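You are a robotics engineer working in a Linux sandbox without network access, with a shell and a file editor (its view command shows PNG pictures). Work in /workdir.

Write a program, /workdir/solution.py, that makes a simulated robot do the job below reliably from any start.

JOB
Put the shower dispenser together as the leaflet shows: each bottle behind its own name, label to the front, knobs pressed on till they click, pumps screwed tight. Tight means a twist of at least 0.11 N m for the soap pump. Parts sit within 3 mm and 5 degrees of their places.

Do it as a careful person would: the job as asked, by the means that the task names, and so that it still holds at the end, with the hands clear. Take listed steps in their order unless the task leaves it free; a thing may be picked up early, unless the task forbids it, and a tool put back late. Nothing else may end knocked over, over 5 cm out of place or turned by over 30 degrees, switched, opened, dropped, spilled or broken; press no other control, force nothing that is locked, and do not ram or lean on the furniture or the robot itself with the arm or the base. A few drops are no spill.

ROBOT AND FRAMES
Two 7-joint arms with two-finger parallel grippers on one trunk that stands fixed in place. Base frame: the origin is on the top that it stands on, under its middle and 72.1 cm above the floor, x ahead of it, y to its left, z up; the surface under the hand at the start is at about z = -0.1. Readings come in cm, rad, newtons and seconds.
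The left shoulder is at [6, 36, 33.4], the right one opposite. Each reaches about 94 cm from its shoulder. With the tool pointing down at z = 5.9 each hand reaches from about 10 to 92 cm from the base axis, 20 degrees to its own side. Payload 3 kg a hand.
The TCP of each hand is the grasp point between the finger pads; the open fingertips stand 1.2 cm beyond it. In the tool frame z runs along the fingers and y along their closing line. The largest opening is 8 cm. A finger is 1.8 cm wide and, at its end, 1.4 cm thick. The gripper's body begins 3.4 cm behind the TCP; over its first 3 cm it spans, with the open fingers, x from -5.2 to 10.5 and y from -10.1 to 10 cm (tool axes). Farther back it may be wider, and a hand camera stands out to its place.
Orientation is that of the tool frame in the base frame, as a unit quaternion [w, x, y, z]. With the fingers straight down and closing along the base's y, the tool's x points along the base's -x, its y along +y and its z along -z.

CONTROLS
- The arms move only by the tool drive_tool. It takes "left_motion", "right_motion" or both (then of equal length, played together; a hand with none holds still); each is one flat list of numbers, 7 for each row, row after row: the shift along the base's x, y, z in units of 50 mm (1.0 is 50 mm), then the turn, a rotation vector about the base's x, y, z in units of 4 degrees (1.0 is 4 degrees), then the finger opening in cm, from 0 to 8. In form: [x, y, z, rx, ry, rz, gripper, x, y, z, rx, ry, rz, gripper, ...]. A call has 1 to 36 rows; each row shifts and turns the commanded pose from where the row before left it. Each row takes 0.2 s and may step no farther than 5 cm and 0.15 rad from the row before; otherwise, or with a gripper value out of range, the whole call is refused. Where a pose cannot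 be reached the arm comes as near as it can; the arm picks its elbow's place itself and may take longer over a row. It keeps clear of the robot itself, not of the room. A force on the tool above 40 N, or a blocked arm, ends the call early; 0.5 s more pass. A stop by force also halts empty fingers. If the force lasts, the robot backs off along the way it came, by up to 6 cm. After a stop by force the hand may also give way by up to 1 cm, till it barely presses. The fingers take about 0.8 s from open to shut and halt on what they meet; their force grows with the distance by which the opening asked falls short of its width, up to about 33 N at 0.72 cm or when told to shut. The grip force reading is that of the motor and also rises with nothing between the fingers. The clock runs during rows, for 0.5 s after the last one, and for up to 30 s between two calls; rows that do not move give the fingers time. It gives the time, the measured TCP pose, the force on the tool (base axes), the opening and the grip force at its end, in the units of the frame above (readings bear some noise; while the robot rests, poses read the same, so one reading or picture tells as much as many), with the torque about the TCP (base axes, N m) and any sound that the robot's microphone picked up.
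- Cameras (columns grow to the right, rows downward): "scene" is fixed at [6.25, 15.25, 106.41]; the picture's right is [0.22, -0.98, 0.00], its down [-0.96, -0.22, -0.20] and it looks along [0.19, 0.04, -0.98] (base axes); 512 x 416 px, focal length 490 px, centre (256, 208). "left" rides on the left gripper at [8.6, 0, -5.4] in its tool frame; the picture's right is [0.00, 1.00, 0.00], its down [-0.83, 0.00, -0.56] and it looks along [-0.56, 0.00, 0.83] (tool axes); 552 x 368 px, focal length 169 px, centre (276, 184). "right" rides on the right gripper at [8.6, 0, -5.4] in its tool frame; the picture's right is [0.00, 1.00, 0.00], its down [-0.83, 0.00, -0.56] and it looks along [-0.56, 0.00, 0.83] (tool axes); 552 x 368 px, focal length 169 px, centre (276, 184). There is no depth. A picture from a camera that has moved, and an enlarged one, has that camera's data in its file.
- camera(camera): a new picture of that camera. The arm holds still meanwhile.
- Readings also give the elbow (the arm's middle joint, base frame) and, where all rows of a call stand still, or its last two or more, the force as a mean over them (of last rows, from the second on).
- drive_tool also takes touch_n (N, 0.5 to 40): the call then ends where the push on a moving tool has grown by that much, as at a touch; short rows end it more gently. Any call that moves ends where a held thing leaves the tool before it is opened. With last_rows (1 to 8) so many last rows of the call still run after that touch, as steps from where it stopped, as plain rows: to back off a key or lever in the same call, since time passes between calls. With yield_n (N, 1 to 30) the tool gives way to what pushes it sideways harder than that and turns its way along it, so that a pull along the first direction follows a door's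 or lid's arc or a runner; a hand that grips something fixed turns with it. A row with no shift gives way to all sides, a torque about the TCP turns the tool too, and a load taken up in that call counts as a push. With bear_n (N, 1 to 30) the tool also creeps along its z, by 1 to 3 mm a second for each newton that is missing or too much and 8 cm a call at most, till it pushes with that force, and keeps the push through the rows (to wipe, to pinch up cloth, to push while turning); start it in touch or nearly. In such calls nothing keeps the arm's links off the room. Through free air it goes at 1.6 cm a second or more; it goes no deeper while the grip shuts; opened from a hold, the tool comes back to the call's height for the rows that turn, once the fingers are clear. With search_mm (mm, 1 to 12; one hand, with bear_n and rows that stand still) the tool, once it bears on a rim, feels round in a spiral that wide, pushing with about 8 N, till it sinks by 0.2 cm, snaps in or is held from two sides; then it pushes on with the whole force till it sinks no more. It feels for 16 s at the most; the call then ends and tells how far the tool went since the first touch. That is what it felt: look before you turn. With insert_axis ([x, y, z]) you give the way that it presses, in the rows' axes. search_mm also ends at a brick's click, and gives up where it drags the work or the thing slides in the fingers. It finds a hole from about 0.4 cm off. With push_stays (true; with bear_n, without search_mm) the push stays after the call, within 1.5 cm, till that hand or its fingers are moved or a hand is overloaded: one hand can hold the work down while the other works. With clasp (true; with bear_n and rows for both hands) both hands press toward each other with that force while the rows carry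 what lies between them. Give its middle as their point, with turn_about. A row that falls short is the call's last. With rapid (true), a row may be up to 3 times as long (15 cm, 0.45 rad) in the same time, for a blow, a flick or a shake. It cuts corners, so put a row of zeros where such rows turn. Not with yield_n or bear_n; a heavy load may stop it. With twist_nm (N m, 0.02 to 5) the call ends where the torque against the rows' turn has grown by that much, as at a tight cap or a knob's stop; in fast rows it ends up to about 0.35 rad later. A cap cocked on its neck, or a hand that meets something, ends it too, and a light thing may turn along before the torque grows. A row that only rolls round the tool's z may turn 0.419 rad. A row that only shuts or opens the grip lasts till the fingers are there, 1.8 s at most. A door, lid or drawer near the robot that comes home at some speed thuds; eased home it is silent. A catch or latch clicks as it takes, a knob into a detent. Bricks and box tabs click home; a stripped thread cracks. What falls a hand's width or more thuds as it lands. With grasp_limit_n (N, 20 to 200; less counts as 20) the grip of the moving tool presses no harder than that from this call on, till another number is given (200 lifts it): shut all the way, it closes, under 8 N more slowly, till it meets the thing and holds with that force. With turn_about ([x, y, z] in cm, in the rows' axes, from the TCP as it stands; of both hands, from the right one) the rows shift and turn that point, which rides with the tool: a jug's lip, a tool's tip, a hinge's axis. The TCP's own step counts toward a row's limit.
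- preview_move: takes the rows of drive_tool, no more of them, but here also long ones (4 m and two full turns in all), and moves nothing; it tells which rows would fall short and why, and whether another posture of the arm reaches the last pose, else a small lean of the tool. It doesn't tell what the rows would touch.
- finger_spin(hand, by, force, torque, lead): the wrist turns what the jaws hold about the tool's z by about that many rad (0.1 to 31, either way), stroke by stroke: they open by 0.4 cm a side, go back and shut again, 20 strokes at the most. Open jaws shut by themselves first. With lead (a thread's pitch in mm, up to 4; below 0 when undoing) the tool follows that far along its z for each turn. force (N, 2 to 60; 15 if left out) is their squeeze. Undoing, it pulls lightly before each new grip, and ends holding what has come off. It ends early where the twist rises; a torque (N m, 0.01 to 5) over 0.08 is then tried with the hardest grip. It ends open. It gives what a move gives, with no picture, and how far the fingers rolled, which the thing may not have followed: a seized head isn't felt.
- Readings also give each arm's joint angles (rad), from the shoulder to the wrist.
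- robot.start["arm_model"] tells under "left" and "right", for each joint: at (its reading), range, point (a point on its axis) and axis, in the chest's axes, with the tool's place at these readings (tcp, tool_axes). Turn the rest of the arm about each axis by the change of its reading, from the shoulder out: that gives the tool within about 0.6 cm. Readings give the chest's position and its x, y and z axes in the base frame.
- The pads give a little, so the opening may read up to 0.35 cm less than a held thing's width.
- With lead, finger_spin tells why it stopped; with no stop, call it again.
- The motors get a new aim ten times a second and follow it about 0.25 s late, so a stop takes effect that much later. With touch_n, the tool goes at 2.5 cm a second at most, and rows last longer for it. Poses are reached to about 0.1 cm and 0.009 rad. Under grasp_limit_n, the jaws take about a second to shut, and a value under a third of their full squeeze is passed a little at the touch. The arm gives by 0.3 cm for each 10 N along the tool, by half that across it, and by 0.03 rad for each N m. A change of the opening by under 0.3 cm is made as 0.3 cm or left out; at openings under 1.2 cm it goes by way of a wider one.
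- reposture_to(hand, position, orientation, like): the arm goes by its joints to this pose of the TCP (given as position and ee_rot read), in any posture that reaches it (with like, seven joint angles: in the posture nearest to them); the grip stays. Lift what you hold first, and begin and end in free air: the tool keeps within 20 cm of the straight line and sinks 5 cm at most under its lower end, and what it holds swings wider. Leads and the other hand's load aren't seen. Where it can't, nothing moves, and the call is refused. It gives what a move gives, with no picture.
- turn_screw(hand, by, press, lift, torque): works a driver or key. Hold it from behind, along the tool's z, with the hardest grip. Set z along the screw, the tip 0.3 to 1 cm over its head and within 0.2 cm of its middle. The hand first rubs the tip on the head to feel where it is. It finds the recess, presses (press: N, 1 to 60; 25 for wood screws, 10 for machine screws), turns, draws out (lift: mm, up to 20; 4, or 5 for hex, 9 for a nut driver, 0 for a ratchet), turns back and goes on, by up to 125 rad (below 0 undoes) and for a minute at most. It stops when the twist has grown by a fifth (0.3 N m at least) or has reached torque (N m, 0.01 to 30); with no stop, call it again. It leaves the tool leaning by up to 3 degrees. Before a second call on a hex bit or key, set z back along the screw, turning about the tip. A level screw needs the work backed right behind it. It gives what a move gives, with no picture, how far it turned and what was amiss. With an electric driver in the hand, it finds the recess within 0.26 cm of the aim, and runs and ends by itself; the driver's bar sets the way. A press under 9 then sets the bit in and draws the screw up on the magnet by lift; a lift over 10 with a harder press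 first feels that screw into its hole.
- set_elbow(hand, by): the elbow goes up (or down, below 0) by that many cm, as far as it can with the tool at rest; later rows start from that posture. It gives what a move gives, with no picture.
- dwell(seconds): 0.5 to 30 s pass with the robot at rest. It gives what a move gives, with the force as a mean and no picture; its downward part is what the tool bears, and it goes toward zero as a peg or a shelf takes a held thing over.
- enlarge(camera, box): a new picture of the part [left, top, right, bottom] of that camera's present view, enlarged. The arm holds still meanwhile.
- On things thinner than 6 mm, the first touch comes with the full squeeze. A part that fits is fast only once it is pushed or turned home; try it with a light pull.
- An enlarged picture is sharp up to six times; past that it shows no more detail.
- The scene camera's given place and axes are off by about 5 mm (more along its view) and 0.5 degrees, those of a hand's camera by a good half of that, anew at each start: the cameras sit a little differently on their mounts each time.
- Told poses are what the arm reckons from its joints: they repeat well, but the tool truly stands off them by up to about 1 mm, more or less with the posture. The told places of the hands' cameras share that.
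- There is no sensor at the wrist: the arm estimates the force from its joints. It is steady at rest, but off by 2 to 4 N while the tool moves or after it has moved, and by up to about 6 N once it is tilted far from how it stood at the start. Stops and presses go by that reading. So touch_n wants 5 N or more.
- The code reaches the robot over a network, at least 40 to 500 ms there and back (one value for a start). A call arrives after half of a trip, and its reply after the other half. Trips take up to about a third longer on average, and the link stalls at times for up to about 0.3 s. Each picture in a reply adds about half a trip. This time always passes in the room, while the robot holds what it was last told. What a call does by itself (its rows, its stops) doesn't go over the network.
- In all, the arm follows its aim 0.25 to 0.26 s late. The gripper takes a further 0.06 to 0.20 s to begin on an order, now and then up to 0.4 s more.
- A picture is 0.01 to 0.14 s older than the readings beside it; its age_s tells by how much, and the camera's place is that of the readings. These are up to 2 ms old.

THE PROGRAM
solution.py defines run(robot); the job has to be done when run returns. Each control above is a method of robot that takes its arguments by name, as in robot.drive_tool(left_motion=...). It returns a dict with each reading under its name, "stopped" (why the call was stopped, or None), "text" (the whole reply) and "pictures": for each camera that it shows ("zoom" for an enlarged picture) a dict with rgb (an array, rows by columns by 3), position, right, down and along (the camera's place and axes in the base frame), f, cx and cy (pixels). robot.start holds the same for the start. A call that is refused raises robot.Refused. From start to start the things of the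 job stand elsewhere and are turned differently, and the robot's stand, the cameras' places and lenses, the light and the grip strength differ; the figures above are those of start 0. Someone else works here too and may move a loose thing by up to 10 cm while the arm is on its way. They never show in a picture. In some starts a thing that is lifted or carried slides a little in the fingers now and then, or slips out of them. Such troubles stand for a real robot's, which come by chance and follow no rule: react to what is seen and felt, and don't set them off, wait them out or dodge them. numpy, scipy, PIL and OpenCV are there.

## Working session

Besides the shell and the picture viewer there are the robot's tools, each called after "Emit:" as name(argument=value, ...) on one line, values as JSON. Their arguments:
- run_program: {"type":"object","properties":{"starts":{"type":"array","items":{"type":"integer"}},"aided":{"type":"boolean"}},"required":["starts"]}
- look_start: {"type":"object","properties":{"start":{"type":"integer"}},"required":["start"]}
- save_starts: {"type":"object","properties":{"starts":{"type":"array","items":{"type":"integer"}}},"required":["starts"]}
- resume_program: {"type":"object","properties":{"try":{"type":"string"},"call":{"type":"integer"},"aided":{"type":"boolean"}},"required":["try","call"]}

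Start 0 reads:
t: 0.0
left_position: [41.6, 51.63, 37.5]
left_ee_rot: [-0.001, 0.0, 1.0, 0.0]
left_ft_force: [0.0, 0.0, 0.0]
left_ft_torque: [0.0, 0.0, 0.0]
left_gripper_width: 7.99
left_grasp_force: 0.0
left_joint angles: [-0.4, -0.522, -0.012, 2.475, -0.007, 1.189, -0.407]
left_elbow: [-2.01, 32.8, 64.9]
right_position: [56.62, 3.22, 35.75]
right_ee_rot: [0.0, 0.0, 1.0, 0.0]
right_ft_force: [0.0, 0.0, 0.0]
right_ft_torque: [0.0, 0.0, 0.0]
right_gripper_width: 7.99
right_grasp_force: 0.2
right_joint angles: [0.592, 0.269, 0.077, 1.649, -0.021, 1.225, 0.672]
right_elbow: [19.21, -26.38, 61.69]
chest position: [0.0, -0.0, 33.4]
chest axes: [[1.0, 0.0001, 0.0], [-0.0001, 1.0, 0.0], [0.0, 0.0, 1.0]]
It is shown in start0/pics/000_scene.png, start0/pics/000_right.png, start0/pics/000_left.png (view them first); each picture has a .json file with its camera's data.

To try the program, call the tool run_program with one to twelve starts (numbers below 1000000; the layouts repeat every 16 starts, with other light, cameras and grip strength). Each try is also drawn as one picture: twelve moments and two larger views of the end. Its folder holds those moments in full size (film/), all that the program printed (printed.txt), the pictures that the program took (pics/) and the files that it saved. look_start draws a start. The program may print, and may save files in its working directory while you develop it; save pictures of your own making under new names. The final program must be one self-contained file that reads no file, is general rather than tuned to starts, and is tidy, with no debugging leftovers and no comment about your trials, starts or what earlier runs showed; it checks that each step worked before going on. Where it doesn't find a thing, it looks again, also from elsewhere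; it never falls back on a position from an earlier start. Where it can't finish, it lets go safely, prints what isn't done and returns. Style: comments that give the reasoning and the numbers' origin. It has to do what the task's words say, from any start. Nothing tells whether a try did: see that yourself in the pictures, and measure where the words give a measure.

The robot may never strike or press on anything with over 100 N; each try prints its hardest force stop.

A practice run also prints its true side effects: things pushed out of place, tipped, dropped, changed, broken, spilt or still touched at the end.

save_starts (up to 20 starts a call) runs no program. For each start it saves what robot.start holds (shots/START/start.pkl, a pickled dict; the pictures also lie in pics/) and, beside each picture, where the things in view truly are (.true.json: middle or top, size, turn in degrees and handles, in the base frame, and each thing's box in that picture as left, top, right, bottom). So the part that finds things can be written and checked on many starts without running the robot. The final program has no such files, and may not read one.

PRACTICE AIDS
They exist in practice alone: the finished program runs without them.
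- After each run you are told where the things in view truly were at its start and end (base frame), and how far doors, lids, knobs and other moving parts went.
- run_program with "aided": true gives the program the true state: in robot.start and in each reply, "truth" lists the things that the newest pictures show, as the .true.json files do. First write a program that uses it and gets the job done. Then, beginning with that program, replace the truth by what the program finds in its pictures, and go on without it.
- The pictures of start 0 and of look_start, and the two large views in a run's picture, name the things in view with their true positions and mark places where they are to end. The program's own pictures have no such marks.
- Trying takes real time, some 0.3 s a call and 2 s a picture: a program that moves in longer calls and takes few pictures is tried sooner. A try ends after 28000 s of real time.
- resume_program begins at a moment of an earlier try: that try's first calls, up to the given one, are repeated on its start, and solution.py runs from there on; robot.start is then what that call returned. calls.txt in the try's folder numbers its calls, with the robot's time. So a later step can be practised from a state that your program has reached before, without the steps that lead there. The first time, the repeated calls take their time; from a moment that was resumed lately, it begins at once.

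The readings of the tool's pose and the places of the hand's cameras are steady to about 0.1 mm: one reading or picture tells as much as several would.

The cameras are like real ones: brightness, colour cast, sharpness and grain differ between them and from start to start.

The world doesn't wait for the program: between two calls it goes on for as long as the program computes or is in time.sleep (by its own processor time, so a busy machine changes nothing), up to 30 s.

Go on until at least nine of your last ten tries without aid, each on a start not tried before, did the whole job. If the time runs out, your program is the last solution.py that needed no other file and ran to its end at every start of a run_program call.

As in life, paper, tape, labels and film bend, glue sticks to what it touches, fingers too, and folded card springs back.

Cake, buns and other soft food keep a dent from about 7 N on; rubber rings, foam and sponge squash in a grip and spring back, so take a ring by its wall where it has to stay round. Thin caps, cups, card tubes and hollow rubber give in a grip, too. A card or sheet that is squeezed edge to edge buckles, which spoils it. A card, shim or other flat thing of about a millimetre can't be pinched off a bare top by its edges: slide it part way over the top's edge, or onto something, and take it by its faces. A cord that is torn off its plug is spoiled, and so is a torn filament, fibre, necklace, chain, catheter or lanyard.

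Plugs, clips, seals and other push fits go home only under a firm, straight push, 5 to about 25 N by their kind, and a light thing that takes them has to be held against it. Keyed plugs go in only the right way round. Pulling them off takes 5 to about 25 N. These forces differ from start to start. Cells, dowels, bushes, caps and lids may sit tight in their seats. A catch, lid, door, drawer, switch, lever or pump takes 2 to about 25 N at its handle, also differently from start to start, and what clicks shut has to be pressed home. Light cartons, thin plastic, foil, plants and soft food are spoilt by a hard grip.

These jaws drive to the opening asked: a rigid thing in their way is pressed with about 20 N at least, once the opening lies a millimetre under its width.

```bash
cd /workdir; ls -laR . | head -50; cat start0/pics/*.json; nproc; free -g; python3 -c "import numpy, scipy, cv2, PIL; print(numpy.__version__, scipy.__version__, cv2.__version__, PIL.__version__)"
```

```text
.:
total 16
drwxr-xr-x  4 agent agent 4096 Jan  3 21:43 .
drwxr-xr-x 22 root  root  4096 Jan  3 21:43 ..
drwxr-xr-x  2 agent agent 4096 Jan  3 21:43 pics
drwxr-xr-x  3 agent agent 4096 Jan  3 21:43 start0

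./pics:
total 8
drwxr-xr-x 2 agent agent 4096 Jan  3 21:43 .
drwxr-xr-x 4 agent agent 4096 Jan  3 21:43 ..

./start0:
total 12
drwxr-xr-x 3 agent agent 4096 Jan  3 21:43 .
drwxr-xr-x 4 agent agent 4096 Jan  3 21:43 ..
drwxr-xr-x 2 agent agent 4096 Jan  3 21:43 pics

./start0/pics:
total 900
drwxr-xr-x 2 agent agent   4096 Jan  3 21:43 .
drwxr-xr-x 3 agent agent   4096 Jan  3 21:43 ..
-rw-r--r-- 1 agent agent    192 Jan  1  1970 000_left.json
-rw-r--r-- 1 agent agent 285614 Jan  1  1970 000_left.png
-rw-r--r-- 1 agent agent    190 Jan  1  1970 000_right.json
-rw-r--r-- 1 agent agent 282285 Jan  1  1970 000_right.png
-rw-r--r-- 1 agent agent    193 Jan  1  1970 000_scene.json
-rw-r--r-- 1 agent agent 330841 Jan  1  1970 000_scene.png
{"position": [33.0, 51.67, 42.83], "right": [-0.0022, 1.0, -0.0006], "down": [0.8283, 0.0022, 0.5603], "along": [0.5603, 0.0008, -0.8283], "f": 169.0, "cx": 276.0, "cy": 184.0, "age_s": 0.121}{"position": [47.99, 3.21, 41.14], "right": [-0.0013, 1.0, 0.0003], "down": [0.8274, 0.0008, 0.5615], "along": [0.5615, 0.001, -0.8274], "f": 169.0, "cx": 276.0, "cy": 184.0, "age_s": 0.123}{"position": [6.25, 15.25, 106.41], "right": [0.2195, -0.9756, 0.0], "down": [-0.9561, -0.2151, -0.1992], "along": [0.1943, 0.0437, -0.98], "f": 489.8, "cx": 256.0, "cy": 208.0, "age_s": 0.105}2
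               total        used        free      shared  buff/cache   available
Mem:               3           0           3           0           0           3
Swap:              0           0           0
2.3.5 1.16.1 4.12.0 12.3.0
```

View /workdir/start0/pics/000_scene.png

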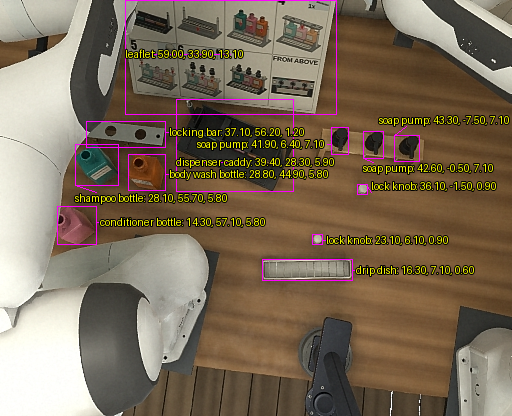

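View /workdir/start0/pics/000_right.png

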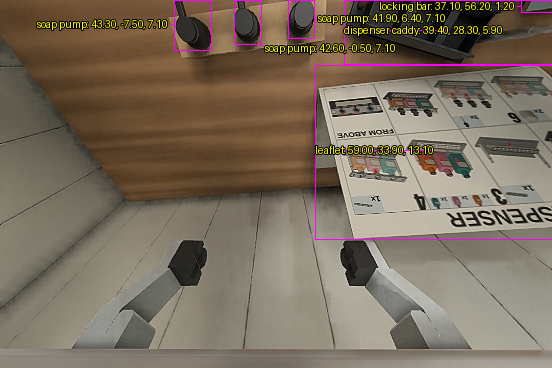

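View /workdir/start0/pics/000_left.png

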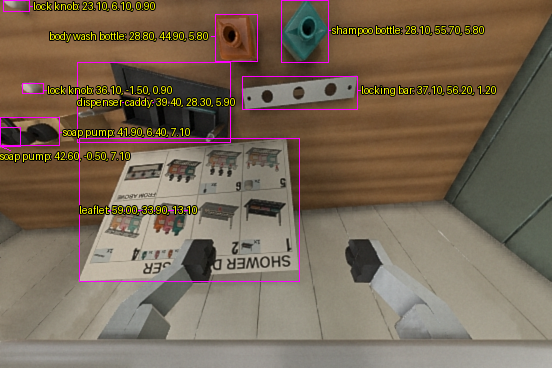

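Emit:
save_starts(starts=[0,1,2,3,4,5,6,7,8,9,10,11,12,13,14,15])

```text
shots/0: start.pkl, pics/000_scene.true.json, pics/000_right.true.json, pics/000_left.true.json
shots/1: start.pkl, pics/000_scene.true.json, pics/000_right.true.json, pics/000_left.true.json
shots/2: start.pkl, pics/000_scene.true.json, pics/000_right.true.json, pics/000_left.true.json
shots/3: start.pkl, pics/000_scene.true.json, pics/000_right.true.json, pics/000_left.true.json
shots/4: start.pkl, pics/000_scene.true.json, pics/000_right.true.json, pics/000_left.true.json
shots/5: start.pkl, pics/000_scene.true.json, pics/000_right.true.json, pics/000_left.true.json
shots/6: start.pkl, pics/000_scene.true.json, pics/000_right.true.json, pics/000_left.true.json
shots/7: start.pkl, pics/000_scene.true.json, pics/000_right.true.json, pics/000_left.true.json
shots/8: start.pkl, pics/000_scene.true.json, pics/000_right.true.json, pics/000_left.true.json
shots/9: start.pkl, pics/000_scene.true.json, pics/000_right.true.json, pics/000_left.true.json
shots/10: start.pkl, pics/000_scene.true.json, pics/000_right.true.json, pics/000_left.true.json
shots/11: start.pkl, pics/000_scene.true.json, pics/000_right.true.json, pics/000_left.true.json
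shots/12: start.pkl, pics/000_scene.true.json, pics/000_right.true.json, pics/000_left.true.json
shots/13: start.pkl, pics/000_scene.true.json, pics/000_right.true.json, pics/000_left.true.json
shots/14: start.pkl, pics/000_scene.true.json, pics/000_right.true.json, pics/000_left.true.json
shots/15: start.pkl, pics/000_scene.true.json, pics/000_right.true.json, pics/000_left.true.json
```

```bash
cd /workdir; cat > solution.py <<'E'
import numpy as np, pickle
def run(robot):
    print(robot.start["text"])
    print(robot.start["arm_model"])
    for box in ([120,0,340,120],[125,0,215,73],[185,0,275,73],[245,0,335,73],[125,40,215,113],[185,40,275,113],[245,40,335,113],[170,90,310,200],[60,110,180,210],[320,110,430,200],[255,220,360,300]):
        r=robot.enlarge(camera="scene",box=box)
        print(r["text"])
E
```

```text
(no output)
```

Emit:
run_program(starts=[0], aided=true)

```text
start 0: the program ran to its end; ended at 5 s after 11 calls; force stops 0; side effects: none; picture: runs/002_start0/film.png
truly, at the start (base frame, cm): dispenser caddy middle [39.4, 28.3, 5.9], turned -102.0 degrees; drip dish middle [16.3, 7.1, 0.6], turned -77.0 degrees; shampoo bottle middle [28.1, 55.7, 5.8], turned -43.0 degrees; conditioner bottle middle [14.3, 57.1, 5.8], turned -129.0 degrees; body wash bottle middle [28.8, 44.9, 5.8], turned -89.0 degrees; locking bar middle [37.1, 56.2, 1.2], turned -84.0 degrees; lock knob middle [23.1, 6.1, 0.9], turned -102.0 degrees; lock knob middle [36.1, -1.5, 0.9], turned -98.0 degrees; soap pump middle [41.9, 6.4, 7.1], turned -84.0 degrees; soap pump middle [42.6, -0.5, 7.1], turned -84.0 degrees; soap pump middle [43.3, -7.5, 7.1], turned -84.0 degrees; leaflet middle [59.0, 33.9, 13.1], turned -85.0 degrees
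truly, at the end (base frame, cm): dispenser caddy middle [39.4, 28.3, 5.9], turned -102.0 degrees; drip dish middle [16.3, 7.1, 0.6], turned -77.0 degrees; shampoo bottle middle [28.1, 55.7, 5.8], turned -43.0 degrees; conditioner bottle middle [14.3, 57.1, 5.8], turned -129.0 degrees; body wash bottle middle [28.8, 44.9, 5.8], turned -89.0 degrees; locking bar middle [37.1, 56.2, 1.2], turned -84.0 degrees; lock knob middle [23.1, 6.1, 0.9], turned -102.0 degrees; lock knob middle [36.1, -1.5, 0.9], turned -98.0 degrees; soap pump middle [41.9, 6.4, 7.1], turned -84.0 degrees; soap pump middle [42.6, -0.5, 7.1], turned -84.0 degrees; soap pump middle [43.3, -7.5, 7.1], turned -84.0 degrees; leaflet middle [59.0, 33.9, 13.1], turned -85.0 degrees
2, -0.012, 2.475, -0.007, 1.189, -0.407]
left_elbow: [-2.01, 32.8, 64.9]
right_position: [56.62, 3.22, 35.75]
right_ee_rot: [0.0, 0.0, 1.0, 0.0]
right_ft_force: [0.0, 0.0, 0.0]
right_ft_torque: [0.0, 0.0, 0.0]
right_gripper_width: 7.99
right_grasp_force: 0.2
right_joint angles: [0.592, 0.269, 0.077, 1.649, -0.021, 1.225, 0.672]
right_elbow: [19.21, -26.38, 61.69]
chest position: [0.0, -0.0, 33.4]
chest axes: [[1.0, 0.0001, 0.0], [-0.0001, 1.0, 0.0], [0.0, 0.0, 1.0]]
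{'left': {'at': [-0.39916, -0.52133, -0.01274, 2.4754, -0.00663, 1.18927, -0.40701], 'range': [[-2.86234, 2.86234], [-1.72788, 1.72788], [-2.86234, 2.86234], [0.10472, 3.03687], [-2.86234, 2.86234], [-0.57596, 3.12414], [-3.64774, 2.07694]], 'point': [[6.0, 36.0, 0.0], [6.0, 36.0, 0.0], [-8.5, 29.88, 27.4], [-1.95, 32.76, 31.51], [33.55, 48.15, 24.81], [33.55, 48.15, 24.81], [41.62, 51.64, 14.09]], 'axis': [[0.0, 0.0, -1.0], [-0.3887, 0.9214, 0.0], [0.4589, 0.1936, -0.8671], [-0.3988, 0.917, -0.0063], [-0.8515, -0.3677, 0.3739], [-0.3965, 0.918, -0.0002], [0.0014, 0.0008, 1.0]], 'slides': [False, False, False, False, False, False, False], 'tcp': [41.6, 51.63, 4.09], 'tool_axes': [[-1.0, -0.0006, 0.0014], [-0.0007, 1.0, -0.0008], [-0.0014, -0.0008, -1.0]]}, 'right': {'at': [0.59132, 0.26808, 0.07697, 1.64934, -0.02147, 1.22505, 0.67282], 'range': [[-2.86234, 2.86234], [-1.72788, 1.72788], [-2.86234, 2.86234], [0.10472, 3.03687], [-2.86234, 2.86234], [-0.57596, 3.12414], [-3.64774, 2.07694]], 'point': [[6.0, -36.0, 0.0], [6.0, -36.0, 0.0], [12.95, -31.33, 30.47], [19.18, -26.39, 28.3], [49.73, -2.27, 23.04], [49.73, -2.27, 23.04], [56.61, 3.22, 12.34]], 'axis': [[0.0, 0.0, 1.0], [-0.5575, 0.8302, 0.0], [0.2199, 0.1477, 0.9643], [-0.6173, 0.7864, 0.0203], [0.7358, 0.5863, -0.339], [-0.6232, 0.7821, 0.0001], [-0.0001, 0.0001, -1.0]], 'slides': [False, False, False, False, False, False, False], 'tcp': [56.61, 3.22, 2.34], 'tool_axes': [[-1.0, 0.0, 0.0001], [0.0, 1.0, 0.0001], [-0.0001, 0.0001, -1.0]]}}
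2.33 times; it has an f, cx and cy of its own
5.69 times; it has an f, cx and cy of its own
5.69 times; it has an f, cx and cy of its own
5.69 times; it has an f, cx and cy of its own
5.69 times; it has an f, cx and cy of its own
5.69 times; it has an f, cx and cy of its own
5.69 times; it has an f, cx and cy of its own
3.66 times; it has an f, cx and cy of its own
4.16 times; it has an f, cx and cy of its own
4.62 times; it has an f, cx and cy of its own
4.88 times; it has an f, cx and cy of its own
```

```bash
cd /workdir; ls -R runs/002_start0 | head -80; cat shots/0/pics/000_scene.true.json; cat runs/002_start0/calls.txt; ls shots/0/pics
```

```text
runs/002_start0:
calls.txt
film
film.png
pics
printed.txt
solution.py

runs/002_start0/film:
00_0s.png
01_0s.png
02_0s.png
03_0s.png
04_0s.png
05_0s.png
06_5s.png
07_5s.png
08_5s.png
09_5s.png
10_5s.png
11_5s.png

runs/002_start0/pics:
000_left.json
000_left.png
000_right.json
000_right.png
000_scene.json
000_scene.png
001_zoom.json
001_zoom.png
002_zoom.json
002_zoom.png
003_zoom.json
003_zoom.png
004_zoom.json
004_zoom.png
005_zoom.json
005_zoom.png
006_zoom.json
006_zoom.png
007_zoom.json
007_zoom.png
008_zoom.json
008_zoom.png
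009_zoom.json
009_zoom.png
010_zoom.json
010_zoom.png
011_zoom.json
011_zoom.png
{"time_s": 0.0, "things": [{"name": "dispenser caddy", "centre": [39.4, 28.3, 5.9], "size": [24.0, 11.1, 12.0], "yaw": -102.0, "tilt": 0, "foot_top_z": [-0.1, 11.9], "box": [176, 99, 293, 191]}, {"name": "drip dish", "centre": [16.3, 7.1, 0.6], "size": [18.8, 4.0, 1.5], "yaw": -77.0, "tilt": 0, "foot_top_z": [-0.1, 1.4], "box": [262, 259, 352, 280]}, {"name": "shampoo bottle", "centre": [28.1, 55.7, 5.8], "size": [5.2, 5.2, 11.9], "yaw": -43.0, "tilt": 0, "foot_top_z": [-0.1, 11.8], "box": [75, 144, 118, 185]}, {"name": "conditioner bottle", "centre": [14.3, 57.1, 5.8], "size": [5.2, 5.2, 11.9], "yaw": -129.0, "tilt": 0, "foot_top_z": [-0.1, 11.8], "box": [57, 206, 96, 244]}, {"name": "body wash bottle", "centre": [28.8, 44.9, 5.8], "size": [5.2, 5.2, 11.9], "yaw": -89.0, "tilt": 0, "foot_top_z": [-0.1, 11.8], "box": [128, 154, 165, 190]}, {"name": "locking bar", "centre": [37.1, 56.2, 1.2], "size": [24.0, 4.0, 0.8], "yaw": -84.0, "tilt": 0, "foot_top_z": [0.8, 1.6], "box": [86, 121, 165, 147]}, {"name": "lock knob", "centre": [23.1, 6.1, 0.9], "size": [1.9, 1.9, 2.0], "yaw": -102.0, "tilt": 0, "foot_top_z": [-0.1, 1.9], "box": [312, 234, 322, 244]}, {"name": "lock knob", "centre": [36.1, -1.5, 0.9], "size": [1.9, 1.9, 2.0], "yaw": -98.0, "tilt": 0, "foot_top_z": [-0.1, 1.9], "box": [357, 184, 367, 194]}, {"name": "soap pump", "centre": [41.9, 6.4, 7.1], "size": [3.2, 5.2, 13.3], "yaw": -84.0, "tilt": 0, "foot_top_z": [0.5, 13.8], "box": [331, 127, 348, 154]}, {"name": "soap pump", "centre": [42.6, -0.5, 7.1], "size": [3.2, 5.2, 13.3], "yaw": -84.0, "tilt": 0, "foot_top_z": [0.5, 13.8], "box": [363, 131, 383, 158]}, {"name": "soap pump", "centre": [43.3, -7.5, 7.1], "size": [3.2, 5.2, 13.3],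 "yaw": -84.0, "tilt": 0, "foot_top_z": [0.5, 13.8], "box": [394, 135, 419, 161]}, {"name": "leaflet", "centre": [59.0, 33.9, 13.1], "size": [42.0, 19.3, 26.5], "yaw": -85.0, "tilt": 0, "foot_top_z": [-0.1, 26.4], "box": [125, 0, 336, 114]}]}1 0.2 s enlarge
2 0.7 s enlarge
3 1.1 s enlarge
4 1.6 s enlarge
5 2.0 s enlarge
6 2.5 s enlarge
7 2.9 s enlarge
8 3.3 s enlarge
9 3.8 s enlarge
10 4.2 s enlarge
11 4.7 s enlarge
000_left.json
000_left.png
000_left.true.json
000_right.json
000_right.png
000_right.true.json
000_scene.json
000_scene.png
000_scene.true.json
```

View /workdir/runs/002_start0/film.png

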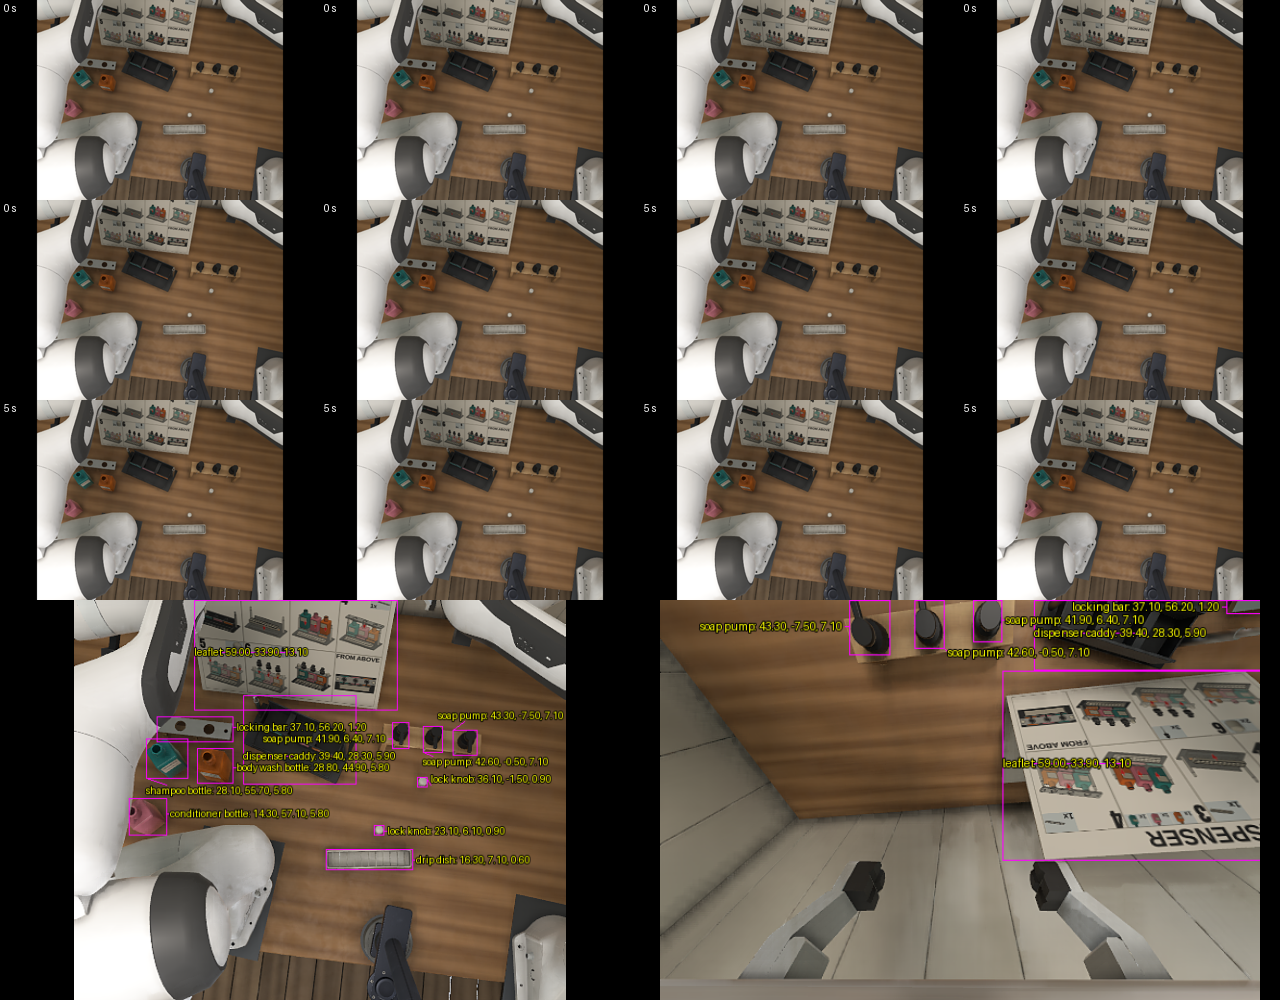

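```bash
cd /workdir; mkdir -p dev tmp; cat > dev/mont.py <<'E'
import sys
from PIL import Image
def mont(files,out,cols,scale=1.0):
    ims=[Image.open(f).convert('RGB') if isinstance(f,str) else Image.fromarray(f) for f in files]
    ims=[i.resize((int(i.width*scale),int(i.height*scale)),Image.LANCZOS) for i in ims]
    w=max(i.width for i in ims);h=max(i.height for i in ims)
    rows=(len(ims)+cols-1)//cols
    M=Image.new('RGB',(w*cols,h*rows))
    for k,i in enumerate(ims): M.paste(i,((k%cols)*w,(k//cols)*h))
    M.save(out)
if __name__=="__main__":
    mont(sys.argv[4:],sys.argv[1],int(sys.argv[2]),float(sys.argv[3]))
E
python3 dev/mont.py tmp/a.png 3 1 runs/002_start0/pics/00[2-7]_zoom.png; python3 dev/mont.py tmp/b.png 2 1.3 runs/002_start0/pics/00[89]_zoom.png runs/002_start0/pics/01*_zoom.png
python3 dev/mont.py tmp/c.png 4 0.9 $(for i in $(seq 0 15); do echo shots/$i/pics/000_scene.png; done)
```

```text
(no output)
```

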